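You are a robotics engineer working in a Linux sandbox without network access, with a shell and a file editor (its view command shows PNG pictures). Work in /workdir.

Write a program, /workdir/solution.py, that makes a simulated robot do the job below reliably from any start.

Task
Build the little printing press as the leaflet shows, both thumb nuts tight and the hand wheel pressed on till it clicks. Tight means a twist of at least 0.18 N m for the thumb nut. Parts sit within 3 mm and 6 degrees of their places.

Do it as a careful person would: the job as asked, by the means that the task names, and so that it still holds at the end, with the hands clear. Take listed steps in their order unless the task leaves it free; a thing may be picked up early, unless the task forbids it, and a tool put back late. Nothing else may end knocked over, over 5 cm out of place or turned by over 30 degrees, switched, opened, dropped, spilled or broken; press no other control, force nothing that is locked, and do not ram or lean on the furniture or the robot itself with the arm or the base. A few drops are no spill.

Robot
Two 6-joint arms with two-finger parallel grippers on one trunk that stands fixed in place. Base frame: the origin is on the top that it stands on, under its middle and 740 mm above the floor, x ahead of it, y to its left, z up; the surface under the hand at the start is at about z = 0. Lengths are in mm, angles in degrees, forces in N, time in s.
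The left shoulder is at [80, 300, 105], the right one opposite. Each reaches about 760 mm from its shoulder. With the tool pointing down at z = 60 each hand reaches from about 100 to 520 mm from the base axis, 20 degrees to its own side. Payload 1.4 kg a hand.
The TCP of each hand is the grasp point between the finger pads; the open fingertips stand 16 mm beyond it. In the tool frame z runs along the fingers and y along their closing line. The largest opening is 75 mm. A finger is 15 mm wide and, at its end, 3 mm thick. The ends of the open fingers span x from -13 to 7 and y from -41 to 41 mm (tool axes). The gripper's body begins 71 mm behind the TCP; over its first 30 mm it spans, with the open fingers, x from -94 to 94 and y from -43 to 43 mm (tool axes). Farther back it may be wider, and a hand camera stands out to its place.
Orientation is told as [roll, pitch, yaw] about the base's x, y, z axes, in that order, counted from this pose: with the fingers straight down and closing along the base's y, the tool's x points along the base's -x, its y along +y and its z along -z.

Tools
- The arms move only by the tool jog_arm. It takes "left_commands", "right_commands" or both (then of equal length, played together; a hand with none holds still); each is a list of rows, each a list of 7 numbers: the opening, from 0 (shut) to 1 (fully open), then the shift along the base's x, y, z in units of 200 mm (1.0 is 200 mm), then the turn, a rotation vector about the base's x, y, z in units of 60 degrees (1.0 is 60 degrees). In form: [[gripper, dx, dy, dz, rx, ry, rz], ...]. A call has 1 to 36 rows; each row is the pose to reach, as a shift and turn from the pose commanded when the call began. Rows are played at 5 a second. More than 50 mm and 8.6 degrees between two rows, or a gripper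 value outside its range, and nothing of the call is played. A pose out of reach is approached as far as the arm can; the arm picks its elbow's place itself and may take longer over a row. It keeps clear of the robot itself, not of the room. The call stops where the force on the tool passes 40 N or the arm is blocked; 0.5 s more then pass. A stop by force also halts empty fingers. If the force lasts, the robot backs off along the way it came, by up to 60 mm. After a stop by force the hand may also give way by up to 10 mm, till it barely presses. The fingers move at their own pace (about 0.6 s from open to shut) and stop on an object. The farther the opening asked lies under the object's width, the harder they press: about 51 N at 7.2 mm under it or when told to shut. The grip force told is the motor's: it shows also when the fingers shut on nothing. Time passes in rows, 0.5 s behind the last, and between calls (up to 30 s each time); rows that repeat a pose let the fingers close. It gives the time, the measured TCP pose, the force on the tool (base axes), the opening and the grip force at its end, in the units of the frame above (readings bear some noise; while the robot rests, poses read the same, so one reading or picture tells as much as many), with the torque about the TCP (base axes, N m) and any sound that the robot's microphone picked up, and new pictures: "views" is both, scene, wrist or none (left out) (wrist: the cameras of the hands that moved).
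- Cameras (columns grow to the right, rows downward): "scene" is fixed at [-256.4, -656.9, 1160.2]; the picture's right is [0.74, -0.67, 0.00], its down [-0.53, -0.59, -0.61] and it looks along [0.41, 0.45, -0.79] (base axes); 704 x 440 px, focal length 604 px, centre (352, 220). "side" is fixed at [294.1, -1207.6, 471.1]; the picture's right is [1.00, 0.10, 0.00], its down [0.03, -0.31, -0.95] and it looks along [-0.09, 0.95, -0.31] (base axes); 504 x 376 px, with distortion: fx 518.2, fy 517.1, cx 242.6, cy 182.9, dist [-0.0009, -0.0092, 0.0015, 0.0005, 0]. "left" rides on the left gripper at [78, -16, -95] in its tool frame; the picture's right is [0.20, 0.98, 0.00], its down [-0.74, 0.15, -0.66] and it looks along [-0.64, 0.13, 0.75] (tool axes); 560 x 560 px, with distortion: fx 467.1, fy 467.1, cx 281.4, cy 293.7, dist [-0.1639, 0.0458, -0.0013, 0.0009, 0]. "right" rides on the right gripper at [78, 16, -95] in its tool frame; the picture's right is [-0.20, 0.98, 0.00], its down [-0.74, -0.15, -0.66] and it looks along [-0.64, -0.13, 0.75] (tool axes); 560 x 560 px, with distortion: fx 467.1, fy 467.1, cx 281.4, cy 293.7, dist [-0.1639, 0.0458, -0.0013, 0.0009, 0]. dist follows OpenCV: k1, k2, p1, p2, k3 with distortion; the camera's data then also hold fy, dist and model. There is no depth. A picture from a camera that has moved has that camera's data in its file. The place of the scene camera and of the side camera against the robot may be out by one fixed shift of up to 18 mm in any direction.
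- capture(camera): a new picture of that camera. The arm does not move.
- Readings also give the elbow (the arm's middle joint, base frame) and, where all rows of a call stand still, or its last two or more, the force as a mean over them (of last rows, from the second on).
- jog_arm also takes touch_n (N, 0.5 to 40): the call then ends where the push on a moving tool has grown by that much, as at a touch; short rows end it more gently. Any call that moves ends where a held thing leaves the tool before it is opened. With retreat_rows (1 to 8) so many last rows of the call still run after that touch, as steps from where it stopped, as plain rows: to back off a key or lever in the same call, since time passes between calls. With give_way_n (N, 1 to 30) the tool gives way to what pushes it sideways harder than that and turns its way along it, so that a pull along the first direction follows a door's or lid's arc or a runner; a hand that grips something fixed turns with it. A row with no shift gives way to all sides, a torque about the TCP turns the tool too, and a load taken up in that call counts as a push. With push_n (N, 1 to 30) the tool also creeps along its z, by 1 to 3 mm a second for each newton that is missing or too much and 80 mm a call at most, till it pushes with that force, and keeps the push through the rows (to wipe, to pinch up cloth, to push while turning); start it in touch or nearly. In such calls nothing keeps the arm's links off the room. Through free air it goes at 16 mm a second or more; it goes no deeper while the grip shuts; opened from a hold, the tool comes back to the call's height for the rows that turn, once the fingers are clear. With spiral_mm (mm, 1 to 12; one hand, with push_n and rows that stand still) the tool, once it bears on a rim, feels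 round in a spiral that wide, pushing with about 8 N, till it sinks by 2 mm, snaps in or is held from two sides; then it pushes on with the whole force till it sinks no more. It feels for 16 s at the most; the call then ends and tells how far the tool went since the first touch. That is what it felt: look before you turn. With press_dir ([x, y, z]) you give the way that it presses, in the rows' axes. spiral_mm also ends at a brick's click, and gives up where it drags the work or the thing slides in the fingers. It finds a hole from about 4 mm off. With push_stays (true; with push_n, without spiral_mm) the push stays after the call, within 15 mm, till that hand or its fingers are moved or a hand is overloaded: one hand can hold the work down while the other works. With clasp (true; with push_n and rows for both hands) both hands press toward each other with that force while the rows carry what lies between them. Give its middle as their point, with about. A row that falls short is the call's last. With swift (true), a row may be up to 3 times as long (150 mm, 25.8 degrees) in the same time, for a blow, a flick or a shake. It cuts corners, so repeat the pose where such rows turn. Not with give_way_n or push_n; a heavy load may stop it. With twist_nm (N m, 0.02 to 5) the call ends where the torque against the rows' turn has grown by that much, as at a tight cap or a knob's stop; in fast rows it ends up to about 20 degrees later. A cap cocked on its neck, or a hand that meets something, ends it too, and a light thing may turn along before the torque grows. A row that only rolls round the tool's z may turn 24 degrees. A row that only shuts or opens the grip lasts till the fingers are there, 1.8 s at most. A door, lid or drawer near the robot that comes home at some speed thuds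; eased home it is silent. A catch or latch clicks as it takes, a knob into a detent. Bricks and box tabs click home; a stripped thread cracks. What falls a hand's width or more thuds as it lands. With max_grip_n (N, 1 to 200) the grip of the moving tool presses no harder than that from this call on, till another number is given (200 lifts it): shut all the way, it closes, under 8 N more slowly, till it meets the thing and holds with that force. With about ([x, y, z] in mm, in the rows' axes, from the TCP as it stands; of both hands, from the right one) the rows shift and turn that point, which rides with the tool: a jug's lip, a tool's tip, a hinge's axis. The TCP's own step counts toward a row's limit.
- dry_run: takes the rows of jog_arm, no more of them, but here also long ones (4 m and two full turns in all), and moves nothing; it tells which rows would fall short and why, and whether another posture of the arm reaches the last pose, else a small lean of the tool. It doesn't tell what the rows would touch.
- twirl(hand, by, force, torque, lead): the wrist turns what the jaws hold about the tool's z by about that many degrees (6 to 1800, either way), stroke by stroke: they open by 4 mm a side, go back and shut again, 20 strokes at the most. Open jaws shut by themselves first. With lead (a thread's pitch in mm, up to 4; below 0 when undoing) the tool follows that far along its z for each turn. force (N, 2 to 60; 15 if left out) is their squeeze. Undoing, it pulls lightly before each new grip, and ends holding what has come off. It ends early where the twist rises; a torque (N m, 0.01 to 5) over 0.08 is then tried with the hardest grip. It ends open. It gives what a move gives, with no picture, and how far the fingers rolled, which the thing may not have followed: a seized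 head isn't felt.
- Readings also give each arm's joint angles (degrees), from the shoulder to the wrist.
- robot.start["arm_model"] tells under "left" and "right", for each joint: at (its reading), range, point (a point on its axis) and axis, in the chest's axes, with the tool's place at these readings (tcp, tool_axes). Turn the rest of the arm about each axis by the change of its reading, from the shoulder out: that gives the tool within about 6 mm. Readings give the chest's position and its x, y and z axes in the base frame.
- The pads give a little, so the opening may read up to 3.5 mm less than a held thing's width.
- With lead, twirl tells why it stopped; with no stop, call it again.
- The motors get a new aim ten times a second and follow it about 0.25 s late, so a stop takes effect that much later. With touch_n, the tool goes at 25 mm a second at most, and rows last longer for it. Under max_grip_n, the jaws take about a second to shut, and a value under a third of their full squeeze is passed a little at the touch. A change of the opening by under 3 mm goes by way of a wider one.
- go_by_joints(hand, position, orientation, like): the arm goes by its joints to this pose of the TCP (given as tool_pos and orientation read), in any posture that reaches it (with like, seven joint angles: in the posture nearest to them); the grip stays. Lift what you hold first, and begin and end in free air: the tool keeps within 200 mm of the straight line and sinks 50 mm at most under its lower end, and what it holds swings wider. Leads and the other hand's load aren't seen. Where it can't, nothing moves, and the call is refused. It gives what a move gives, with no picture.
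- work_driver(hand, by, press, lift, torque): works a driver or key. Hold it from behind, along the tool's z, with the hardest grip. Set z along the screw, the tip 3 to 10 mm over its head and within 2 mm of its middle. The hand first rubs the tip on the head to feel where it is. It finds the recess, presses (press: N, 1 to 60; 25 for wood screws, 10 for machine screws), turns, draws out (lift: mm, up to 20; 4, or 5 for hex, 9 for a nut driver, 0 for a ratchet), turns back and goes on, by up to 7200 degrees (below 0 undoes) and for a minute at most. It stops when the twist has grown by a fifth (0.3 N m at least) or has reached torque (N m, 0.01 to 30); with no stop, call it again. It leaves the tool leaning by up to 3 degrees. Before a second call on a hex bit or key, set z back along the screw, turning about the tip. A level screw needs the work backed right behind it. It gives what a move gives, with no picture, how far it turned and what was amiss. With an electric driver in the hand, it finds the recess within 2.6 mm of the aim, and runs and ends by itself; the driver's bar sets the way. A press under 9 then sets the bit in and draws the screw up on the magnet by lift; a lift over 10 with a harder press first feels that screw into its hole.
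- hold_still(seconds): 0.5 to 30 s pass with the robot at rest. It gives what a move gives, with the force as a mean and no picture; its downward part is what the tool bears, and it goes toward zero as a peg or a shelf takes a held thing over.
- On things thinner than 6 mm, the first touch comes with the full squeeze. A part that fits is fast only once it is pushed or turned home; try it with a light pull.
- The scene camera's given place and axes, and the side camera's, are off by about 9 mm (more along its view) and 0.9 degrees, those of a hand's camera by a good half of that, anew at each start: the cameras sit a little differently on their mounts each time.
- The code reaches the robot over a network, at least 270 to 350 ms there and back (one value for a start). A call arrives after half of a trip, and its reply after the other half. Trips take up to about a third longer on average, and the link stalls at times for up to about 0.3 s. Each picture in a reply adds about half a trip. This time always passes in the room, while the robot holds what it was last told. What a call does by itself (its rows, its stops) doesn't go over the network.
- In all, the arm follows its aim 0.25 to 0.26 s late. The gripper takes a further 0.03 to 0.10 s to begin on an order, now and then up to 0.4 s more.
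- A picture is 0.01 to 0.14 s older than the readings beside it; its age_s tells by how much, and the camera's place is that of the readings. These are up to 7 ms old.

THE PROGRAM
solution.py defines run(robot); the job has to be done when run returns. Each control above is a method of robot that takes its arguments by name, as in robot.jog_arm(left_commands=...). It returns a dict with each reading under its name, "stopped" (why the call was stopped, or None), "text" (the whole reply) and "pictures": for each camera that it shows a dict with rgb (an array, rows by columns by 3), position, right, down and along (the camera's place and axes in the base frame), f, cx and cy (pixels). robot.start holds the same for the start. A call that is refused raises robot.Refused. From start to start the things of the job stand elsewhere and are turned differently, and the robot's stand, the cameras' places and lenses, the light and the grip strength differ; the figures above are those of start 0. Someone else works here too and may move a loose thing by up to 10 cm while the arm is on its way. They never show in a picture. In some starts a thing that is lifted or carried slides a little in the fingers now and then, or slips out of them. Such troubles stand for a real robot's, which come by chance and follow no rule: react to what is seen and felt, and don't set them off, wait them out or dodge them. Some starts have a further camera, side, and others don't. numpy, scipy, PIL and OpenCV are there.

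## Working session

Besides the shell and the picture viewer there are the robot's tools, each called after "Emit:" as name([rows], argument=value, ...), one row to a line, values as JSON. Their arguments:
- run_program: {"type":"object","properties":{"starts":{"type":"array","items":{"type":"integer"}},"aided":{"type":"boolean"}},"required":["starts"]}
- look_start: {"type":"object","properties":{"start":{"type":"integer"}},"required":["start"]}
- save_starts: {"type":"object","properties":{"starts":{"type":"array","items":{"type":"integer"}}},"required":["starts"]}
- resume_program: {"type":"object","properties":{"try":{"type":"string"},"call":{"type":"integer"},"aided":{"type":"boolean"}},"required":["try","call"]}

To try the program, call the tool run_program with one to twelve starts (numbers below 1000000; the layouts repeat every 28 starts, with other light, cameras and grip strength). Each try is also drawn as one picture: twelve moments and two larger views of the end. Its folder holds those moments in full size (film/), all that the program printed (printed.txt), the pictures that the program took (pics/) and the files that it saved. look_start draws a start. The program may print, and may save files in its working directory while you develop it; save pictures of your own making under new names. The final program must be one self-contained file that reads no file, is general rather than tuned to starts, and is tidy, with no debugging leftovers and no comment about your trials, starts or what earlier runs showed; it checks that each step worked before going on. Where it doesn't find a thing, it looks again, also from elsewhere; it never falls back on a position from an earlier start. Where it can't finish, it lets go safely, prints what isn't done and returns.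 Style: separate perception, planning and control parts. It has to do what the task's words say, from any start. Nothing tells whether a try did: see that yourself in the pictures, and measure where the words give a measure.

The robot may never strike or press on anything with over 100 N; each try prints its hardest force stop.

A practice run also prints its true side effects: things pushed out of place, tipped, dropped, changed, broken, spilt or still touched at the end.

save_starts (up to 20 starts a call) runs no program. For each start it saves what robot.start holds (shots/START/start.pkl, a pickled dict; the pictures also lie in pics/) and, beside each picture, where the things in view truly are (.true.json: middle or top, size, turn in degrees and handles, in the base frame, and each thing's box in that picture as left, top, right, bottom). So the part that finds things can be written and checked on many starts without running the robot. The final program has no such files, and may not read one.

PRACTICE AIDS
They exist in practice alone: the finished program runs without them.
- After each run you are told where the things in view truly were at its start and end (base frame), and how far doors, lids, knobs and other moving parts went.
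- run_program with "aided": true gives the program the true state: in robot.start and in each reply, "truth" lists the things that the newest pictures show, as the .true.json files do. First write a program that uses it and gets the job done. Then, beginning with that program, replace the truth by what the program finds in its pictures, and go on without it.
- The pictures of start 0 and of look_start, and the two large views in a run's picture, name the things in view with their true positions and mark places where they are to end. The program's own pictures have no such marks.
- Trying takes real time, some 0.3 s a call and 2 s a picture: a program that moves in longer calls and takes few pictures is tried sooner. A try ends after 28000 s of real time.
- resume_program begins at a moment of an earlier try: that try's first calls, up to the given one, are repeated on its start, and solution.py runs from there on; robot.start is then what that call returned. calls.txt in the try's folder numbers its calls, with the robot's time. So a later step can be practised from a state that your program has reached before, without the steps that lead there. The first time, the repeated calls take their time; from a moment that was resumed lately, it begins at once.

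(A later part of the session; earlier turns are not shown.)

```bash
cd /workdir; cat src/p85_hands.py
```

```text
# =============================================================================
# CONTROL: taking, leaving and fitting parts
# =============================================================================

IN_HAND = (1.5, 0.4, 1.0, 0.7, 3.0, 0.7)        # how far a held part may be from where it is thought to be
SLID_IN_HAND = (6.0, 0.6, 5.0, 1.5, 12.0, 1.5)
TAP_FORCE = 2.2         # N
MOST_PRESS = 14.0       # N
TRIAL_PULL = 26.0       # how far the soft arm draws at a part to find out whether it is fast
NUT_TURNS = 6.0
SEATED = 0.18           # N m: the twist that shows a nut to have reached the bridge
TIGHT = 0.35            # N m: the twist that it is drawn to, well above the 0.18 asked for


def note(*words):
    pass


class Search:
    """Where to try next for an opening that was missed; each miss makes the places around it less likely."""

    def __init__(self, way_out, doubt=0.9, window=0.55):
        steps = np.arange(-3, 3.01, 0.15)
        across = swing(Z, way_out)[:, :2].T
        self.places, self.window = np.array(list(itertools.product(steps, steps))) @ across, window
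        self.chance = np.exp(-0.5 * (self.places ** 2).sum(1) / doubt ** 2)

    def hits(self, aims):
        return np.exp(-(np.linalg.norm(self.places - aims[..., None, :], axis=-1) / self.window) ** 3)

    def next(self):
        return self.places[np.argmax(self.hits(self.places) @ self.chance)]

    def missed(self, aim):
        self.chance *= 1 - 0.85 * self.hits(aim)


class Hands(Workplace):
    """Single handlings of parts. Each is checked; a failed one ends in free air and raises Setback."""

    def __init__(self, robot):
        super().__init__(robot)
        self.tried_grasps = []

    def as_read(self, arm, picture, t):
        """A pose seen in a picture that was just taken, as the arm's readings have it."""
        return arm.tool @ inverse(picture.tool) @ t

    def sight_frame(self, arm, picture):
        fit = frame_fit(self.scene, [picture])
        note("frame", fit.score, fit.support, difference(self.scene.frame.pose, fit.pose) / RADIANS)
        if fit.support > 60 and fit.score < 0.3:
            raise Setback("the frame is no longer where it was")
        return self.as_read(arm, picture, fit.pose)

    def see_load(self, arm, picture):
        """Measures how the held part sits in the fingers; one that cannot be made out counts as held askew."""
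        load = arm.load
        kind, expected = load.thing.kind, picture.tool @ load.pose
        if not arm.holding:
            raise Setback(f"the {kind.name} has slipped out of the fingers")
        if load.grasp.skew:
            return
        fit = fit_around(kind.shape, expected, [picture], belief(IN_HAND, picture.tool))
        if fit.score < 0.45:
            slid = fit_around(kind.shape, expected, [picture], belief(SLID_IN_HAND, picture.tool))
            fit = slid if slid.score > fit.score + 0.08 else fit
        note("in hand", fit.score, fit.support, difference(load.pose, inverse(picture.tool) @ fit.pose) / RADIANS, arm.opening)
        if abs(arm.opening - load.grasp.width + 1) > 4.5 or (fit.support > 30 and fit.score < 0.3):
            load.grasp = replace(load.grasp, skew=True)
        else:
            load.pose = inverse(picture.tool) @ kind.nearest(fit.pose, expected)

    def close_on(self, arm, tool, grasp):
        for back, tolerance in ((18, 1.5), (0, 1.0)):
            arm.line(tool @ shift(z=-back))
            arm.settle(tolerance)
            if gap(arm.tool, arm.aim)[0] > 4:
                raise Setback("the fingers have met something on their way")
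        arm.set_opening(0)
        note("closed", arm.opening, grasp.width, difference(tool, arm.tool) / RADIANS)
        if abs(arm.opening - grasp.width + 1) > (15 if grasp.skew else 4.5):
            raise Setback("the fingers did not close on the part")

    def take(self, thing, handling, opening):
        """Grips a part and draws it clear of the ground, or out of the frame."""
        arm, kind, grasp = handling.arm, thing.kind, handling.grasp
        arm.set_opening(opening)
        self.go(arm, within_reach(arm, handling.tool @ shift(z=-BACK_OFF)))
        picture = self.look(arm)
        fit = fit_shape(kind.shape, handling.part, [picture], belief((1.2, 1.2, 0.4, 0.7, 0.7, 2)))
        note("pregrasp", fit.score, fit.support, difference(handling.part, fit.pose) / RADIANS)
        self.tried_grasps.append(handling.tool)
        if fit.support > 30 and fit.score < 0.35:
            raise Setback(f"the {kind.name} is no longer where it was")
        try:
            self.close_on(arm, self.as_read(arm, picture, kind.nearest(fit.pose, handling.part)) @ grasp.tool, grasp)
        except Setback:
            self.let_go(arm, opening)
            raise
        arm.load, thing.lying = Load(thing, inverse(grasp.tool), grasp), False
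        if thing.seat is None:
            arm.draw(45 * Z)
        elif not self.pull_out(arm, kind.entry + HOVER):
            self.let_go(arm, opening)
            raise Setback(f"the {kind.name} is stuck")
        thing.seat = None
        arm.settle(4)
        self.see_load(arm, self.look(arm))

    def pull_out(self, arm, distance):
        """Draws the held part out of the frame the way it went in; False if it is fast."""
        out, start = self.scene.frame.pose[:3, :3] @ arm.load.thing.kind.way_out, arm.tool
        arm.draw(TRIAL_PULL * out)
        note("pull", (arm.aim - arm.tool)[:3, 3] @ out)
        if (arm.aim - arm.tool)[:3, 3] @ out > TRIAL_PULL / 2:
            arm.line(start)
            return False
        arm.draw(max(distance - TRIAL_PULL, 0) * out + APPROACH * Z)
        return True

    def let_go(self, arm, opening, way=None):
        """Opens the fingers and draws them back, along the tool unless a way is given."""
        if arm.load:
            arm.load.thing.pose, arm.load.thing.lying = arm.tool @ arm.load.pose, True
        arm.load = None
        arm.line(arm.tool)
        arm.set_opening(opening)
        arm.rest, arm.bias = arm.sent, np.zeros(6)
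        arm.draw(-BACK_OFF * arm.tool[:3, 2] if way is None else way)

    def leave(self, handling):
        """Sets the held part down at a free place."""
        arm, load = handling.arm, handling.arm.load
        self.go(arm, within_reach(arm, shift(z=BACK_OFF) @ handling.tool))
        self.see_load(arm, self.look(arm))
        tool = handling.part @ inverse(load.pose)
        tool = shift(z=max(0.0, self.scene.ground(tool[:3, 3]) + 0.5 - lowest_point(tool, arm.opening))) @ tool
        arm.line(shift(z=5) @ tool)
        arm.settle(1.5)
        arm.line(shift(z=-2) @ tool, speed=0.1)
        self.let_go(arm, min(load.grasp.width + 14, MAX_OPENING))

    def note_losses(self):
        """Finds out whether the hands still hold their parts; a lost one is to be sought under the hand."""
        for arm in self.arms:
            if arm.load:
                arm.set_opening(0)
                if not arm.holding:
                    thing = arm.load.thing
                    thing.pose, thing.seat = shift(*arm.tool[:2, 3], BOARD_TOP) @ thing.kind.standing(Z), None
                    arm.load = None

    def tighten(self, nut):
        """Runs a nut down its stud and draws it tight."""
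        seat = self.scene.frame.pose @ nut.seat
        strokes = plan_strokes([Room(arm, self.scene, [nut], arm.other.parking) for arm in self.arms], seat)
        if strokes is None:
            raise Setback("neither arm can turn the thumb nut")
        arm = strokes.arm
        note("strokes", arm.hand, strokes.angle, angle_between(strokes.tool[:3, 2], -Z))
        arm.set_opening(TURNING_OPENING)
        self.go(arm, within_reach(arm, shift(z=35) @ seat @ strokes.tool))
        axis = self.sight_frame(arm, self.look(arm)) @ nut.seat
        turning = Turning(arm, axis, shift(z=1) @ axis @ strokes.tool, strokes.angle)
        try:
            arm.line(turning.tool)
            arm.settle()
            arm.set_opening(0)
            turning.tighten(self.scene.misfit(nut)[0][2])
        finally:
            self.let_go(arm, TURNING_OPENING, 30 * Z)


class Fitting:
    """Brings a held part to its seat, steering by the frame as the hand's own camera sees it."""

    def __init__(self, hands, handling):
        self.hands, self.arm, self.load, self.table = hands, handling.arm, handling.arm.load, handling.table
        self.kind, self.frame = self.load.thing.kind, hands.scene.frame.pose
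        self.seat = inverse(self.frame) @ handling.part

    @property
    def pivot(self):
        return apply(self.load.pose, self.kind.middle)

    @property
    def out(self):
        return self.frame[:3, :3] @ self.kind.way_out

    @property
    def grasp_at_seat(self):
        return self.seat @ inverse(self.load.pose), self.load.grasp.width

    def tool_at(self, height, aside=0.0):
        return self.frame @ pose(height * self.kind.way_out + aside) @ self.seat @ inverse(self.load.pose)

    def position(self):
        """The part's distance from its seat, and its offset across the way there."""
        part = inverse(self.frame) @ self.arm.tool @ self.load.pose
        offset = apply(part, self.kind.middle) - apply(self.seat, self.kind.middle)
        height = float(offset @ self.kind.way_out)
        return height, offset - height * self.kind.way_out

    def hover(self, height, aside=0.0, tolerance=1.0):
        self.arm.line(self.tool_at(height, aside))
        self.arm.settle(tolerance, self.pivot)

    def sight(self):
        picture = self.hands.look(self.arm)
        self.hands.see_load(self.arm, picture)
        if self.load.grasp.skew or np.isinf(self.table.cost(*self.grasp_at_seat, held=True)):
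            raise Setback(f"the {self.kind.name} has slid too far in the fingers")
        self.frame = self.hands.sight_frame(self.arm, picture)

    def tap(self, aside, level):
        """Presses the part lightly against the opening; returns its position then."""
        arm, kind = self.arm, self.kind
        self.hover(kind.entry + 3 if kind is WHEEL else level + 3, aside, 0.8)
        softness = arm.compliance(apply(arm.tool, self.pivot), self.out)
        arm.line(self.tool_at(level - kind.sink - TAP_FORCE * softness, aside), speed=0.1)
        note("tap", aside, round(softness, 1), round(self.position()[0] - level, 1), self.position()[1])
        return self.position()

    def enter(self, tries=20):
        """Taps around the expected place until the part sinks into its close fit."""
        search, level = Search(self.kind.way_out), self.kind.close_fit
        if self.kind is NUT:
            level = max(self.tap(3 * s * X, level)[0] for s in BOTH)
        for count in range(1, tries + 1):
            height, offset = self.tap(search.next(), level)
            if height < level - self.kind.sink:
                return offset
            search.missed(offset)
            if count % 4 == 0:
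                self.hover(self.kind.close_fit + HOVER)
                self.sight()
        raise Setback(f"the {self.kind.name} does not go in")

    def lower(self, aside):
        """Goes down to the seat, or as near as the hand can; an unguided part is set right on the way."""
        height = min(self.table.release(*self.grasp_at_seat)[0], self.kind.drop + SPARE_DROP)
        if self.kind.guided:
            self.arm.line(self.tool_at(height or -3, aside), speed=0.15)
            return
        self.hover(height + HOVER)
        self.sight()
        aside = np.zeros(3)
        for _ in range(3):
            self.hover(height or 3, aside, 0.6)
            if height == 0:
                self.arm.line(self.tool_at(-2, aside), speed=0.1)
            note("set", aside, *self.position())
            if np.linalg.norm(self.position()[1]) < 0.8:
                break
            aside -= 0.6 * self.position()[1]

    def start_thread(self, aside):
        axis = pose(apply(self.arm.tool, self.pivot))
        Turning(self.arm, axis, self.arm.tool, FIRST_STROKE).turn(FIRST_STROKE, 3, SEATED, 5)

    def press_on(self, aside):
        """Presses harder and harder until the part clicks."""
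        arm, force = self.arm, 0.0
        arm.line(self.tool_at(0, aside), speed=0.1)
        home, push = arm.rest, thrust(arm.calibration.links(arm.rest), apply(arm.aim, self.pivot), -self.out)
        while not arm.clicked and force < MOST_PRESS:
            arm.follow([home + push * f for f in force + np.arange(0.5, 2.1, 0.5)])
            force += 2
            note("press", force, *self.position(), arm.heard)
        arm.follow([home + push * f for f in np.arange(force, -0.1, -1.0)])
        if not arm.clicked:
            raise Setback(f"the {self.kind.name} does not click")

    def back_out(self):
        """Takes the part back into free air; False if it is fast."""
        short = self.kind.entry + HOVER - self.position()[0]
        if short > HOVER + 1:
            return self.hands.pull_out(self.arm, short)
        self.arm.draw(max(short, 0) * self.out + APPROACH * Z)
        return True

    def release(self):
        height, thing = self.position()[0], self.load.thing
        note("release", *self.position())
        way = None if self.kind is WHEEL else (self.kind.entry + 20 - height) * self.out
        self.hands.let_go(self.arm, self.table.widest(*self.grasp_at_seat), way)
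        thing.pose, thing.seat = self.hands.scene.frame.pose @ self.seat, self.table.seat

    def carry_out(self):
        """Fits the part and lets it go. After a setback it is drawn out again, unless it is fast or gone."""
        arm, kind = self.arm, self.kind
        self.hands.go(arm, within_reach(arm, shift(z=APPROACH) @ self.tool_at(kind.entry + HOVER)))
        self.sight()
        arm.heard.clear()
        try:
            for height in sorted({kind.entry, kind.close_fit or kind.entry}, reverse=True):
                self.hover(height + HOVER)
                self.sight()
            aside = self.enter() if kind.close_fit else np.zeros(3)
            {NUT: self.start_thread, WHEEL: self.press_on}.get(kind, self.lower)(aside)
        except Setback:
            arm.set_opening(0)
            if arm.holding and not arm.clicked and self.back_out():
                raise
        self.release()


class Turning:
    """Turns a nut on its stud with strokes about the stud's axis, along which the tool need not lie."""

    def __init__(self, arm, axis, tool, stroke):
        self.arm, self.axis, self.tool, self.stroke = arm, axis, tool, stroke
        self.turned = 0.0

    @property
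    def angle(self):
        return wrap(-heading(self.arm.tool @ inverse(self.tool)) - self.stroke / 2) + self.stroke / 2

    def postures(self, end, degrees_per_row, press=0.0):
        start = self.angle
        pace = np.convolve(np.ones(int(abs(end - start) / degrees_per_row) + 1), [1, 1])
        angles = start + (end - start) * np.cumsum(pace) / pace.sum()
        tools = [shift(z=-press) @ clockwise(self.axis, a) @ self.tool for a in angles]
        return [within_limits(self.arm.calibration.joints(t), 0.3) for t in tools]

    def turn(self, most, degrees_per_row, torque, press=0.0):
        """Turns on within the stroke; False if the torque was reached."""
        start = self.angle
        free = self.arm.follow(self.postures(min(start + most, self.stroke), degrees_per_row, press), twist_nm=torque)
        self.turned += self.angle - start
        note("turn", self.turned, torque, free, (apply(self.arm.tool @ inverse(self.tool), self.axis[:3, 3]) - self.axis[:3, 3]).round(1))
        return free

    def grip_anew(self):
        """Opens, goes back to where a stroke begins and shuts."""
        here, back = self.postures(self.angle, 1)[-1:], self.postures(0, 7.8)
        wide = TURNING_OPENING / MAX_OPENING
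        self.arm.follow(here * 2 + back + back[-1:] * 4, [0.0] + [wide] * (len(back) + 3) + [0.0] * 2)

    def tighten(self, height):
        """Runs the nut down from a height, then turns slowly until it resists in two grips, one after the other."""
        creep, stops, left = 0.0, 0, 360 * height
        while stops < 2:
            if self.angle > self.stroke - 8:
                self.grip_anew()
            if abs(self.arm.opening - NUT.grips[0].width + 1) > 3.5:
                raise Setback("the thumb nut is not between the fingers")
            if self.turned > left + 720:
                raise Setback("the thumb nut does not get tight")
            before = self.turned
            if creep <= 0:
                near = self.turned + self.stroke > left - 360
                creep, stops = (0.0 if self.turn(360, 5.0 if near else 7.5, SEATED, 2.0) else 60.0), 0
            elif self.turn(creep + 2, 1.2, TIGHT):
                creep -= max(self.turned - before, 1.0)
            else:
                creep, stops = 40.0, stops + 1
                if stops < 2:
                    self.grip_anew()


def describe(h):
    return None
```

```bash
cd /workdir; cat src/p90_builder.py; cat src/p16_parts.py
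```

```text
# =============================================================================
# CONTROL: the steps of the leaflet
# =============================================================================

ATTEMPTS = 8
MOST_TILT = 4.0         # degrees by which a part may be found turned in its seat


class Builder(Hands):

    def free_seats(self, thing):
        filled = [(t.kind, t.seat) for t in self.scene.built() if t is not thing]
        return [SeatTable(thing.kind, seat, filled) for seat in thing.kind.seats
                if not any(kind is thing.kind and np.array_equal(seat, taken) for kind, taken in filled)]

    def convey(self, thing, tables):
        """Takes a part, changing hands or grasps as needed, until it is held fit for a seat; with none, puts it aside."""
        next_arm, moved = None, [thing]
        for _ in range(12):
            if thing.seat is None and not any(arm.load for arm in self.arms):
                self.locate(thing, next_arm)
            transfer = Transfer(self.arms, self.scene, thing, tables, self.tried_grasps)
            chain = transfer.plan()
            note("plan", chain and [describe(h) for h in chain])
            if chain is None:
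                neighbours = [t for t in self.scene.neighbours(thing) if t not in moved]
                if transfer.holder or not (tables and neighbours):
                    break
                moved += neighbours[:1]
                self.convey(neighbours[0], [])
            elif not transfer.holder:
                self.take(thing, chain[0], transfer.approach(chain[0])[0])
            elif chain[0].table:
                return chain[0]
            else:
                self.leave(chain[0])
                if len(chain) == 1:
                    return None
                next_arm = chain[1].arm
        raise Setback(f"the hands find no way to move the {thing.kind.name}")

    def empty_hands(self, but=None):
        self.note_losses()
        for arm in self.arms:
            if arm.load and arm.load.thing is not but:
                self.convey(arm.load.thing, [])

    def clear_around_press(self):
        """Puts aside the parts that the growing press would shut in."""
        for thing in self.scene.neighbours(self.scene.frame):
            later = copy(self.scene)
            later.fixtures = self.scene.fixtures + finished_press(self.scene)
            if thing.kind is not BED and not Transfer(self.arms, later, thing, []).can_take():
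                with suppress(Setback):
                    self.convey(thing, [])

    def sits(self, thing):
        """Looks whether a part is in its seat. One that is not to be seen there is sought elsewhere."""
        fit = self.examine(thing, seated_pose)
        if fit.score < WELL_SEEN:
            self.scene.place(thing, self.seek(thing.kind, thing.middle))
            thing.seat = None
            return False
        self.scene.place(thing, fit.pose)
        offset, angle = self.scene.misfit(thing)
        note("sits", offset, angle)
        return (np.abs(offset) < thing.kind.leeway).all() and angle < MOST_TILT

    def attempt(self, thing):
        if thing.seat is None or not self.sits(thing):
            fitting = Fitting(self, self.convey(thing, self.free_seats(thing)))
            fitting.carry_out()
            if not self.sits(thing):
                raise Setback(f"the {thing.kind.name} is not in its place")
        if thing.kind is NUT:
            self.tighten(thing)
            if not self.sits(thing) or self.scene.misfit(thing)[0][2] > 1.5:
                raise Setback("the thumb nut is not down on the bridge")
        if thing.kind is WHEEL and not any(arm.clicked for arm in self.arms):
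            raise Setback("the hand wheel has not clicked")

    def build_in(self, thing):
        """One part's step of the leaflet, tried anew after each setback."""
        for count in range(ATTEMPTS):
            try:
                self.empty_hands(but=thing)
                if count:
                    self.locate(self.scene.frame)
                return self.attempt(thing)
            except Setback as setback:
                print(f"Setback with the {thing.kind.name}: {setback}.")
        raise Setback(f"the {thing.kind.name} could not be built in")

    def build(self):
        """Goes through the leaflet's steps in their order, and ends with the hands empty and clear."""
        undone = STOCK[1:]
        try:
            self.take_stock()
            for kind in dict.fromkeys(undone):
                if kind is BED:
                    self.clear_around_press()
                for thing in [t for t in self.scene.things if t.kind is kind]:
                    self.build_in(thing)
                    undone.remove(kind)
            print("The press is built.")
        except Setback as setback:
            print(f"Stopped, as {setback}. Not done: {', '.join(kind.name for kind in undone)}.")
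        with suppress(Setback):
            self.empty_hands()
        for arm in self.arms:
            with suppress(Setback):
                self.park(arm)


def run(robot):
    Builder(robot).build()
# =============================================================================
# The parts of the press, and the robot's own body
# =============================================================================
# The frame's x runs along the rollers, toward the hand wheel; its name plate faces -y.

POST_X, STUD_Y, POST_TOP, STUD_TOP = 46.0, 21.0, 118.0, 134.0
BOTH = (-1, 1)
SAME = (np.eye(4),)
HALF_TURN = (np.eye(4), turn(Z, 180))


@dataclass
class Grip:
    """A place for the pads: its middle, the closing line, and how far the fingertips pass it.

    A skew grip holds a part by two of its edges: good enough to move it, not to build it in.
    """
    point: tuple
    across: np.ndarray
    width: float
    leads: tuple
    cost: float = 0.0
    skew: bool = False


@dataclass(eq=False)
class Kind:
    """A kind of part. Its seats are poses in the frame, reached along the direction opposite to way_out."""
    name: str
    shape: Shape
    colour: str
    grips: list
    seats: list = ()
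    entry: float = 0.0              # distance from the seat at which it first has to be in line
    close_fit: float = None         # distance from the seat at which the close fit begins
    sink: float = 3.0               # how far it sinks into the close fit before it surely is in
    drop: float = 4.0               # distance from the seat at which it may be let go
    guided: bool = True             # whether the frame leads it all the way to its seat
    leeway: tuple = (2.0, 2.0, 2.0)     # how far from its seat it may be found
    chocks: float = 0.0             # the height of what keeps it from rolling where it is first found
    alike: tuple = HALF_TURN        # turns that leave it as it is
    round_about: np.ndarray = None
    ups: tuple = (Z,)               # its axes that can point up when it rests, the usual one first
    way_out: np.ndarray = field(default_factory=Z.copy)
    marks: float = 0.0              # how far to either side of its middle it stands out most
    lookalikes: tuple = ()          # moves that leave it nearly as it is

    @property
    def middle(self):
        return self.shape.middle

    @property
    def radius(self):
        return self.shape.radius

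    @property
    def small(self):
        return self.radius < 40

    @property
    def skim(self):
        """How near the fingertips may come to the ground; for a thin part they touch it."""
        return 0.8 if (self.shape.high - self.shape.low).min() > 5 else -0.6

    @cached_property
    def symmetries(self):
        rolls = SAME if self.round_about is None else [turn(self.round_about, a) for a in range(0, 360, 15)]
        return np.array([roll @ t for roll in rolls for t in self.alike])

    def standing(self, up):
        """Its pose when it rests at the origin with this axis up."""
        t = pose(rotation=swing(up, Z))
        middle, lowest = apply(t, self.middle), apply(t, self.shape.corners)[:, 2].min()
        return shift(-middle[0], -middle[1], -lowest) @ t

    def nearest(self, t, reference):
        """Pose t, turned in a way that leaves the part as it is, as near as can be to the reference."""
        options = [t @ s for s in self.alike]
        if self.round_about is not None:
            axes = [o[:3, :3] @ self.round_about for o in options]
            options = [pose(o[:3, 3], swing(reference[:3, :3] @ self.round_about, axis) @ reference[:3, :3])
                       for o, axis in zip(options, axes)]
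        return min(options, key=lambda o: gap(o, reference)[1])


def frame_shape():
    solids = [box(69.7, 64.8, (0, 11.8), 2.0, "teal"), box(31, (-65.3, -64), (1, 11), 0, "yellow")]
    for a in BOTH:
        x = (a * POST_X - 5.9, a * POST_X + 5.9)
        solids += [box(x, 31.8, (11, 23.8), 0.3, "teal"), box(31.7, (a * 47.4, a * 56.6), (49.6, 57), 1.0)]
        for b in BOTH:
            solids += [box(x, (b * 8.5, b * 31.8), (12, POST_TOP), 1.6, "teal"),
                       cylinder(2, 2.85, (117, 133.7 if a != b else 123.7), (a * POST_X, b * STUD_Y), 0.7),
                       cylinder(2, 3.9, (11, 50), (a * 25, b * 52))]
    return Shape(solids, step=3.0)


def bearing_solids(height, paint):
    """An H section with a notch for the shaft in its top."""
    floor, solids = height - 11, []
    for x, y in (((-9.4, -6.5), 13.9), ((6.5, 9.4), 13.9), ((-6.5, 6.5), 7.9)):
        solids.append(box(x, y, (0, floor), 0.2, paint))
        ear = np.array([(5.4, floor), (y, floor), (y, height), (7.45, height), (5.4, height - 5)])
        solids += [prism(0, ear * (s, 1), x, 0.2, paint) for s in BOTH]
    return solids


def brass_shape():
    lips = [prism(2, np.array([(6.5, 7.9), (-6.5, 7.9), (6.5, 13)]) * s, (22.7, 22.9), 0, "yellow") for s in BOTH]
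    return Shape(bearing_solids(22.9, "yellow") + lips, step=1.0)


def white_shape():
    return Shape([s.moved(shift(z=39.9) @ turn(X, 180)) for s in bearing_solids(39.9, "white")], step=1.2)


def roller_shape(shaft_end, paint):
    return Shape([cylinder(0, 16, (-35.6, 35.6), bevel=2.0, paint=paint),
                  cylinder(0, 5, (-57.6, shaft_end), bevel=0.8)], step=2.0)


def bed_shape():
    handles = [box(21.8, (s * 83.2, s * 94.9), (5.7, 21.7), 1.5, "black") for s in BOTH]
    return Shape([box(38.9, 94.9, (0, 5.7), 0.8)] + handles, step=2.5)


def bridge_shape():
    bars = [box((s * 36.6, s * 55.4), 31.9, (0, 7.8), 0.3, "teal") for s in BOTH]
    holes = [edge for a in BOTH for b in BOTH for level, facing in ((0, -1), (7.8, 1))
             for edge in rim(2, 3.75, level, facing, (a * POST_X, b * STUD_Y))]
    return Shape(bars + [box(36.6, 12.9, (0, 7.8), 0.3, "teal")], holes, step=2.0)


def nut_shape():
    return Shape([cylinder(2, 12.7, (5.6, 15.7), bevel=0.9, paint="yellow"), cylinder(2, 7.2, (0, 6), paint="yellow")],
                 rim(2, 3.35, 15.7, 1) + rim(2, 3.35, 0, -1), step=1.0)


def wheel_shape():
    return Shape([cylinder(0, 27.4, (8.2, 24.2), bevel=1.4, paint="red"),
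                  cylinder(0, 10.8, (0, 9), bevel=0.3, paint="red")], rim(0, 5.3, 0, -1))


def skew_grips(height):
    """Grips over two opposite upright edges of a bearing."""
    lines = [apply(turn(Z, angle), X) for angle in (30, 60, -30, -60)]
    return [Grip((0, 0, height), line, round(np.abs(line) @ (18.8, 27.8, 0)), (7,), 4, skew=True) for line in lines]


FRAME = Kind("frame", frame_shape(), "teal", [], alike=SAME)
BRASS = Kind("brass bearing", brass_shape(), "yellow",
             [Grip((0, 0, 13), X, 19, (7, 9)), Grip((0, 0, 12), Y, 28, (7,), 1.5), Grip((0, 0, 12), Z, 23, (7,), 3),
              *skew_grips(13)],
             [shift(s * POST_X, 0, 24) for s in BOTH], entry=94, close_fit=94, drop=30, ups=(Z, X, Y, -Z))
STEEL = Kind("steel roller", roller_shape(57.6, "steel"), "steel",
             [Grip((x, 0, 0), Y, 32, (7, 9), abs(x) / 6) for x in (0, 5, -5)],
             [shift(z=41)], entry=82, close_fit=21, drop=15, chocks=5, round_about=X, marks=38)
BED = Kind("bed", bed_shape(), "black", [Grip((0, 89, 15), Y, 12, (7,)), Grip((0, 89, 15), Y, 12, (5, 3.5), 3)],
           [shift(z=57)], entry=61, close_fit=61, guided=False, leeway=(2, 1.5, 2), marks=89)
PAD = Kind("felt pad", Shape([box(27.9, 64.9, (0, 3.7), 0.5, "red")], step=2.5), "red",
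           [Grip((0, y, 2), X, 56, (4, 1.5), y / 30) for y in (0, 15, 25, 35, 45)], [shift(z=63)], entry=55, drop=6,
           guided=False, leeway=(1.8, 1.8, 2), alike=HALF_TURN + tuple(shift(z=3.7) @ turn(a, 180) for a in (X, Y)))
BLACK = Kind("black roller", roller_shape(77.6, "black"), "black",
             [Grip((x, 0, 0), Y, 32, (7, 9), abs(x) / 10) for x in (0, 8, -8, 16, -16)],
             [shift(z=83)], entry=40, guided=False, leeway=(2, 4.5, 2), chocks=5, alike=SAME, round_about=X,
             lookalikes=(turn(Z, 180), shift(20) @ turn(Z, 180), shift(20), shift(-20)))
WHITE = Kind("white bearing", white_shape(), "white",
             [Grip((0, 0, 31), X, 19, (4, 7)), Grip((0, 0, 22), X, 19, (6,), 1), Grip((0, 0, 30), Y, 28, (6, 9), 1.5),
              *skew_grips(30)],
             [shift(s * POST_X, 0, 77.5) for s in BOTH], entry=40.5, close_fit=40.5, drop=12, ups=(Z, X, Y, -Z))
BRIDGE = Kind("bridge", bridge_shape(), "teal",
              [Grip((0, 0, 4), Y, 26, (7, 2.5, 0.5)), Grip((POST_X, 0, 4), Y, 64, (7, 2.5), 3)],
              [shift(z=POST_TOP)], entry=16, close_fit=16,
              alike=HALF_TURN + tuple(shift(z=7.8) @ turn(a, 180) for a in (X, Y)))
NUT = Kind("thumb nut", nut_shape(), "yellow", [Grip((0, 0, 11), Y, 25, (5,))],
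           [shift(s * POST_X, -s * STUD_Y, 126) for s in BOTH], entry=8, close_fit=8, sink=1.1,
           leeway=(2, 2, 7.3), alike=SAME, round_about=Z, ups=(Z, -Z, X))
WHEEL = Kind("hand wheel", wheel_shape(), "red", [Grip((16, 0, 0), Y, 54, (8, 5)), Grip((16, 0, 20), X, 16, (7,), 2.5)],
             [shift(62.5, 0, 83)], entry=17, close_fit=15, sink=8, leeway=(3, 2, 2), chocks=8, alike=SAME,
             round_about=X, ups=(Z, -X), way_out=X, lookalikes=(shift(32.4) @ turn(Z, 180),))
STOCK = [FRAME, BRASS, BRASS, STEEL, BED, PAD, BLACK, WHITE, WHITE, BRIDGE, NUT, NUT, WHEEL]
SEARCH_ORDER = [(FRAME,), (BRIDGE,), (PAD,), (WHEEL,), (BRASS, NUT), (BED,), (BLACK,), (STEEL,), (WHITE,)]


def finger_solids(side, opening):
    """One finger in the tool frame, as three pieces from its tip to its root."""
    levels = [(15.9, (-7.6, 5.1), (0.3, 3.3)), (-12.5, (-28.8, 6.4), (0.3, 7.3)), (-50, (-63.1, 5.8), (3.0, 24.2)),
              (-70, (-105, 6.5), (0.3, 27))]
    rings = [[(x, side * (y + opening / 2), z) for x in xs for y in ys] for z, xs, ys in levels]
    return [Solid(a + b, 0.4) for a, b in zip(rings, rings[1:])]


FINGERS = {side: Shape(finger_solids(side, 0.0)) for side in BOTH}
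FINGERTIPS = {side: Shape(FINGERS[side].solids[:1], step=50, grain=3.5) for side in BOTH}
FINGER_ROOTS = {side: Shape(FINGERS[side].solids[1:], step=50, grain=6.0) for side in BOTH}
PALM = Shape([box((-96, 8), 43, (-100, -71))], step=50, grain=7.0)
HAND_BACK = Shape([cylinder(2, 32, (-200, -95), (-44, 0)), box((64, 106), 36, (-126, -82)),
                   box((-20, 80), 30, (-136, -108))], step=50, grain=11.0)
ARM_LINKS = {1: Shape([box(34, 40, (-30, 295))], step=50),
             2: Shape([box((-90, 30), 40, (-30, 50)), box((-90, -30), 32, (0, 280))], step=50),
             3: Shape([box((-80, 35), 36, (-35, 110))], step=50)}
ARM_BALLS = {2: [(-60, 0, z) for z in range(40, 250, 35)], 3: [(0, 0, 0), (0, 0, 74), (-45, 0, 74)]}
ARM_BALL_RADIUS = 40.0
ARM_FOOT = Shape([cylinder(2, 44, (-105, 30)), box(38, 102, (-105, -99))], step=50)
MAST = Shape([cylinder(2, 53, (0, 55)), cylinder(2, 45, (0, 115)),
              cylinder(2, 25, (0, 600)).moved(shift(z=100) @ turn(Y, -20))], step=50)
TABLE = block(600, 600, (-20, 0))


def finger_pieces(tool, opening):
    return [(FINGERS[side], tool @ shift(y=side * opening / 2)) for side in BOTH]


def hand_pieces(tool, opening, load=None):
    """The placed shapes of a hand and of its load, which is a shape and its pose in the tool frame."""
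    pieces = [(PALM, tool), (HAND_BACK, tool)] + ([(load[0], tool @ load[1])] if load else [])
    return pieces + [(part[side], tool @ shift(y=side * opening / 2))
                     for part in (FINGERTIPS, FINGER_ROOTS) for side in BOTH]
```

```bash
cd /workdir; cat src/p70_arm.py src/p80_eyes.py
```

```text
# =============================================================================
# CONTROL: one arm
# =============================================================================

ROW_UNITS = np.r_[[200.0] * 3, [np.pi / 3] * 3]
ROWS_PER_CALL = 36
MOST_BIAS = np.radians(3.5)


class Setback(Exception):
    """A step went wrong in a way that a new attempt may mend."""


@dataclass
class Load:
    """A held thing, its pose in the tool frame, and the grasp that it was taken with."""
    thing: Thing
    pose: np.ndarray
    grasp: Grasp


def timed(hand, path, speed):
    """One posture per row along a path, with a soft start and end; speed 1 is near the rows' limit."""
    steps = resample(hand, path, 8.0)[0]
    tools = [forward(hand, q) for q in steps]
    effort = np.cumsum([0] + [max(d / 40, a / 6.8, 1e-6) for d, a in map(gap, tools, tools[1:])]) / speed
    count = int(effort[-1]) + 1
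    pace = np.convolve(np.ones(count), [0.5, 1, 1, 0.5, 0.15])
    return np.array([np.interp(np.cumsum(pace) / pace.sum() * effort[-1], effort, joint) for joint in steps.T]).T


class Arm:
    """Moves one arm in world coordinates and takes its pictures.

    The joints are soft, so the arm tells apart where it is (q), where it is meant to be (rest)
    and what the motors were told (sent), which is rest with a bias against friction and load.
    """

    def __init__(self, robot, hand):
        self.robot, self.hand, self.other, self.load = robot, hand, None, None
        self.calibration = Calibration(hand, camera_mount(robot.start, hand))
        self.q = self.rest = self.sent = backward(hand, read_pose(robot.start, hand))
        self.bias, self.play, self.grip = np.zeros(6), np.zeros(6), 1.0
        self.parking = np.radians([20 * SIDES[hand], -35, 105, 70, 0, 0])
        self.lens, self.heard = Picture(robot.start["pictures"][hand]), []
        self.lens.block(finger_pieces(read_pose(robot.start, hand), MAX_OPENING), 8)
        self.read(robot.start)

    @property
    def tool(self):
        return self.calibration.tool(self.q, self.play)

    @property
    def aim(self):
        return self.calibration.tool(self.rest)

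    @property
    def parked(self):
        return np.abs(self.q - self.parking).max() < 0.1

    @property
    def holding(self):
        return self.load is not None and self.opening > 2

    @property
    def clicked(self):
        return any("snap" in sound or "click" in sound for sound in self.heard)

    @property
    def carried(self):
        return self.load and (self.load.thing.kind.shape, self.load.pose)

    def read(self, reply):
        q = backward(self.hand, read_pose(reply, self.hand))
        self.q, self.play = q, np.clip(self.play + (q - self.q) / JOINT_PLAY, -1, 1)
        self.opening, self.force = reply[self.hand + "_opening"], np.array(reply[self.hand + "_contact_force"])

    def jog(self, rows, **options):
        reply = self.robot.jog_arm(**{self.hand + "_commands": rows}, **options)
        self.read(reply)
        self.other.read(reply)
        self.heard += [reply["heard"]] if "heard" in reply else []
        return reply

    def follow(self, postures, grips=None, **options):
        """Plays one row for each posture; False if a twist that was asked for ended it."""
        postures, grips = list(postures), list(grips or [self.grip] * len(postures))
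        while postures:
            origin, rows = forward(self.hand, self.sent), []
            while postures and len(rows) < ROWS_PER_CALL and (not rows or np.linalg.norm(rows[-1][4:]) < 2.6):
                self.rest, self.grip = postures.pop(0), grips.pop(0)
                self.sent = within_limits(self.rest + self.bias, 0.2)
                rows.append([self.grip, *(difference(origin, forward(self.hand, self.sent)) / ROW_UNITS).tolist()])
            try:
                reply = self.jog(rows, **options)
            except self.robot.Refused as refusal:
                self.sent = backward(self.hand, origin)
                self.rest = self.sent - self.bias
                raise Setback(f"the {self.hand} arm's move was refused: {refusal}")
            trouble = reply["stopped"] or next((key for key in reply if "out of reach" in key), None)
            if trouble:
                self.rest = self.sent = self.q      # after a stop the robot commands the pose that it measures
                if "twist_nm" in options and "torque" in trouble:
                    return False
                self.bias = np.zeros(6)
                raise Setback(f"the {self.hand} arm stopped: {trouble}")
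        return True

    def travel(self, path, speed=1.0):
        if not self.load:
            self.rest, self.bias = self.sent, np.zeros(6)
        self.follow(timed(self.hand, [self.rest, *path[1:]], speed))

    def postures_along(self, tools):
        """Postures on straight lines from the present aim through these tool poses."""
        path, before = [self.rest], self.aim
        for tool in tools:
            distance, angle = gap(before, tool)
            count = int((distance + 2 * angle) / 10) + 1
            path += [self.calibration.joints(between(before, tool, k / count)) for k in range(1, count + 1)]
            before = tool
        if np.isnan(path).any():
            raise Setback(f"the {self.hand} arm is too short for a move")
        return [self.rest] + [within_limits(q, 0.3) for q in path[1:]]

    def line(self, *tools, speed=0.25, **options):
        return self.follow(timed(self.hand, self.postures_along(tools), speed), **options)

    def draw(self, way):
        """Moves straight on from where the tool is, as far as the arm reaches; the tool leans if it has to."""
        postures = [within_reach(self, pose(way * share) @ self.tool) for share in (0.25, 0.5, 0.75, 1)]
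        self.line(self.tool, *[self.calibration.tool(q) for q in postures if not np.isnan(q).any()])

    def compliance(self, point, direction):
        """How far the tool's aim has to pass an obstacle for each newton along a direction."""
        give = thrust(self.calibration.links(self.q), point, direction)
        return 1000 * float(give @ (STIFFNESS * give))

    def settle(self, tolerance=0.8, point=(0, 0, 10), tries=4):
        """Corrects the pose in free air until the readings show a point of the tool within the tolerance."""
        for k in range(tries):
            distance = np.linalg.norm(apply(self.tool, point) - apply(self.aim, point))
            if distance < tolerance and gap(self.tool, self.aim)[1] < max(0.6, tolerance):
                return
            gain = 0.9 if distance > 2.5 else 0.6
            self.bias = np.clip(self.bias + gain * (self.rest - self.q), -MOST_BIAS, MOST_BIAS)
            self.follow([self.rest])

    def set_opening(self, opening):
        self.grip = float(np.clip(opening / MAX_OPENING, 0, 1))
        self.jog([[self.grip, 0, 0, 0, 0, 0, 0]] * 3)

    def capture(self):
        """A picture placed by the readings alone, with the hand's own fingers and load blocked out."""
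        picture = Picture(self.robot.capture(camera=self.hand)["pictures"][self.hand])
        picture.pose = self.tool @ self.calibration.mount
        picture.held = finger_pieces(np.eye(4), self.opening) + ([self.carried] if self.load else [])
        picture.block([(shape, self.tool @ t) for shape, t in picture.held], 8)
        picture.q, picture.play, picture.other_q = self.q, self.play, self.other.q
        picture.sighting = self.calibration.sight(picture, self.q, self.play)
        self.place(picture)
        return picture

    def look(self):
        """A picture placed by the readings and the grid."""
        picture = self.capture()
        if picture.sighting is not None:
            self.calibration.learn(picture.sighting)
        self.place(picture)
        return picture

    def place(self, picture):
        picture.pose = self.calibration.best_pose(picture.q, picture.play, picture.sighting)
        picture.tool = picture.pose @ inverse(self.calibration.mount)
        own = arm_pieces(self, picture.q)
        body = own[:2] + own[-1:] + arm_pieces(self.other, picture.other_q) + [(MAST, self.calibration.base)]
        picture.robot = ([(shape, picture.tool @ t, 1.0) for shape, t in picture.held]
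                         + [(shape, t, 0.0) for shape, t in body if picture.meets(shape, t)])
        picture.occluders, picture.grey = picture.robot, self.lens.grey
# =============================================================================
# CONTROL: going about and looking
# =============================================================================

TALLEST_PART = 150.0
WORK_AREA = np.array([[20.0, -440.0], [590.0, 690.0]])
LOW_SPACE = (block((-200, 900), 1200, (0, TALLEST_PART)), np.eye(4))
UNSEEN = [(block((500, 900), 1200, (0, 900)), np.eye(4)), (block(900, (560, 900), (0, 900)), np.eye(4))]
WELL_SEEN = 0.42


class Workplace:
    """The two arms in their scene: planned moves, pictures, and what these tell of the parts."""

    def __init__(self, robot):
        self.robot, self.scene, self.area = robot, Scene(), WORK_AREA
        self.arms = left, right = [Arm(robot, hand) for hand in SIDES]
        left.other, right.other = right, left

    def go(self, arm, goal, alone=True):
        """Moves an arm to a posture along a clear path, once the other arm is out of the way."""
        if alone:
            self.park(arm.other)
        path = plan_path(Room(arm, self.scene), arm.rest, goal, arm.opening, arm.carried)
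        if path is None:
            raise Setback(f"the {arm.hand} arm has no clear way")
        arm.travel(path, 0.6 if arm.load else 1.0)

    def park(self, arm):
        if not arm.parked:
            self.go(arm, arm.parking, alone=False)

    def open_hand(self, arm):
        if arm.grip < 1 and not arm.load and Room(arm, self.scene).clearance(arm.q, MAX_OPENING) > 5:
            arm.set_opening(MAX_OPENING)

    def look(self, arm):
        picture = arm.look()
        self.scene.cast_on([picture])
        return picture

    def cover(self, arm, points, pictures, take, need=2.0, detail=36):
        """Adds pictures until each point is shown well enough, as far as the arm can show it."""
        need = need - sum((shown(p, points) for p in pictures), np.zeros(len(points)))
        survey = Survey(Room(arm, self.scene, other_q=arm.other.parking), points)
        while (q := survey.next(np.maximum(need, 0), len(points) / detail)) is not None:
            with suppress(Setback):
                self.go(arm, q)
                self.open_hand(arm)
                pictures.append(take(arm))
                need -= shown(pictures[-1], points)

    def calibrate(self):
        """Calibrates both arms and returns pictures of all that they reach, taken from above any part."""
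        self.scene.fixtures, self.scene.bounds = [(MAST, np.eye(4))], [LOW_SPACE] + UNSEEN
        for arm in self.arms:
            arm.line(shift(z=TALLEST_PART - 8 - arm.aim[2, 3]) @ arm.aim, speed=0.5)
            arm.travel([arm.rest, raised(arm.hand, arm.rest, TALLEST_PART + 55), arm.parking])
        points, pictures = ground_points(*self.area, 20).reshape(-1, 3), {arm: [] for arm in self.arms}
        for arm, taken in pictures.items():
            for need in (2, 4, 6):
                if len(arm.calibration.sightings) < 6:
                    self.cover(arm, points[SIDES[arm.hand] * (points[:, 1] - 100) > -80], taken, Arm.capture, need)
                    arm.calibration.learn_afresh([p.sighting for p in taken if p.sighting is not None])
            if len(arm.calibration.sightings) < 3:
                raise Setback(f"the {arm.hand} camera does not show the grid of the work board")
        tie_together(*[arm.calibration for arm in self.arms], self.robot.start)
        for arm, taken in pictures.items():
            for picture in taken:
                arm.place(picture)
        return pictures

    def map_out(self, taken):
        """Finds the board, the leaflet and the walls in each arm's pictures; returns all the pictures."""
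        scene, base, pictures = self.scene, self.arms[0].calibration.base, sum(taken.values(), [])
        scene.board, foot = find_board_and_leaflet(pictures)
        scene.fixtures = [(MAST, base), (LEAFLET, pose(foot))]
        scene.cast_on(pictures)
        for arm in self.arms:
            arm.lens.grey[:] = board_grey(taken[arm], scene.board)
        wall = find_side_wall(pictures, base, scene.board)
        scene.bounds = [LOW_SPACE, (block((-10, 400), 1200, (0, 900)), shift(scene.board[1, 0])),
                        (block(900, (-15, 400), (0, 900)), base @ shift(y=wall))]
        self.area = np.array([[WORK_AREA[0, 0], scene.board[0, 1] - 130], [WORK_AREA[1, 0], wall - 20]])
        return pictures

    def take_stock(self):
        """Finds all that the work needs, then frees the space down to the table for the arms."""
        scene, pictures = self.scene, self.map_out(self.calibrate())
        find_parts(STOCK, scene, pictures, self.area)
        if scene.missing():
            self.search(scene.missing(), self.area, pictures, need=3, detail=150)
        if FRAME in scene.missing():
            raise Setback("the frame is not to be seen")
        scene.cast_on(pictures)
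        scene.rests = [(t.kind, t.pose) for t in scene.loose() if t.kind.chocks or not t.kind.small]
        scene.wood = find_strips(pictures, scene.board)
        right = min([scene.board[0, 1] - 95] + [t.middle[1] - 120 for t in scene.things])
        scene.bounds = scene.bounds[1:] + [(block((130, 900), (-600, 0), (0, 130)), shift(y=right))]
        scene.things += [Thing(kind, scene.frame.pose, lying=False) for kind in scene.missing()]
        self.orient_frame(pictures)

    def search(self, kinds, area, pictures, need=2.0, detail=36):
        """Looks over an area, adding to the pictures, and returns those of the parts that lie in it."""
        area = np.clip(area, *self.area)
        points = ground_points(*area, 20).reshape(-1, 3)
        points = points[[Obstacles(self.scene.fixtures).from_points(p[None], 1) > 0 for p in points]]
        for arm in self.arms_near(points.mean(0)):
            self.cover(arm, points, pictures, self.look, need, detail)
        return find_parts(kinds, self.scene, pictures, area) if pictures else []

    def seek(self, kind, near):
        """The pose of a part that has gone astray, looked for ever farther from a point."""
        pictures = []
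        for radius, need, detail in ((130, 2, 12), (130, 4, 36), (300, 2.5, 36), (1500, 3, 150)):
            for thing in self.search([kind], near[:2] + [[-radius], [radius]], pictures, need, detail):
                there = kind is FRAME or self.look_over(thing)
                self.scene.things.remove(thing)
                if there:
                    return thing.pose
        raise Setback(f"the {kind.name} is not to be found")

    def arms_near(self, point):
        return sorted(self.arms, key=lambda a: (a.holding, np.linalg.norm(point - arm_base(a.hand)) + 130 * a.parked))

    def view(self, point, distance, earlier=(), direction=Z, see=None, arm=None):
        """A picture of a point, from another side than the earlier pictures, or None."""
        shun = [p.pose[:3, 3] - point for p in earlier]
        for arm in [arm, arm.other] if arm else self.arms_near(point):
            room = Room(arm, self.scene, other_q=arm.other.parking)
            views = plan_views(room, point, distance * np.array([1, 0.85, 0.7, 1.25, 1.6]), direction, shun, see=see)
            for q, _ in itertools.islice(views, 4):
                with suppress(Setback):
                    self.go(arm, q)
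                    self.open_hand(arm)
                    return self.look(arm)
        return None

    def examine(self, thing, fitter, arm=None):
        """Fits a thing to two close pictures, or to more while it stays in doubt."""
        kind, pictures, fit = thing.kind, [], Fit(thing.pose)
        top = thing.middle + (apply(thing.pose, kind.shape.corners)[:, 2].max() + 3 - thing.middle[2]) * Z
        for enough in (None, 0.55, WELL_SEEN, 0.0):
            pictures += filter(None, [self.view(thing.middle, 120 + 1.3 * kind.radius, pictures, see=top[None], arm=arm)])
            if pictures and enough is not None:
                self.scene.cast_on(pictures, [thing])
                fit = fitter(thing, self.scene, pictures)
                note("examine", kind.name, len(pictures), fit.score, fit.support, difference(thing.pose, fit.pose) / RADIANS)
                if not 0.25 < fit.score < enough:
                    break
        return fit

    def look_over(self, thing, arm=None):
        """Brings the pose of a lying thing up to date; False if it is not there."""
        fit = self.examine(thing, settle_pose, arm)
        if fit.score > WELL_SEEN:
            self.scene.place(thing, fit.pose)
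        return fit.score > WELL_SEEN

    def locate(self, thing, arm=None):
        """Finds out where a thing lies now."""
        if thing.lying and self.look_over(thing, arm):
            return
        astray = [thing] + self.scene.built() * (thing.kind is FRAME)
        for part in astray:
            part.lying = False
        self.scene.place(thing, self.seek(thing.kind, thing.middle))
        for part in astray:
            part.lying = True

    def orient_frame(self, pictures):
        """Tells the frame's front from its back by the name plate."""
        frame, views = self.scene.frame, []
        self.locate(frame)
        for side in [turn(Z, 180 * k) for k in range(6)]:
            evidence = name_plate_evidence(frame.pose, pictures + views)
            note("name plate", evidence)
            if abs(evidence) > 1.5:
                break
            plate, outward = apply(frame.pose @ side, NAME_PLATE), -(frame.pose @ side)[:3, 1]
            views += filter(None, [self.view(plate.mean(0), 190, views, outward + Z, plate + 2 * outward)])
        if evidence < 0:
            frame.pose = frame.pose @ turn(Z, 180)
```

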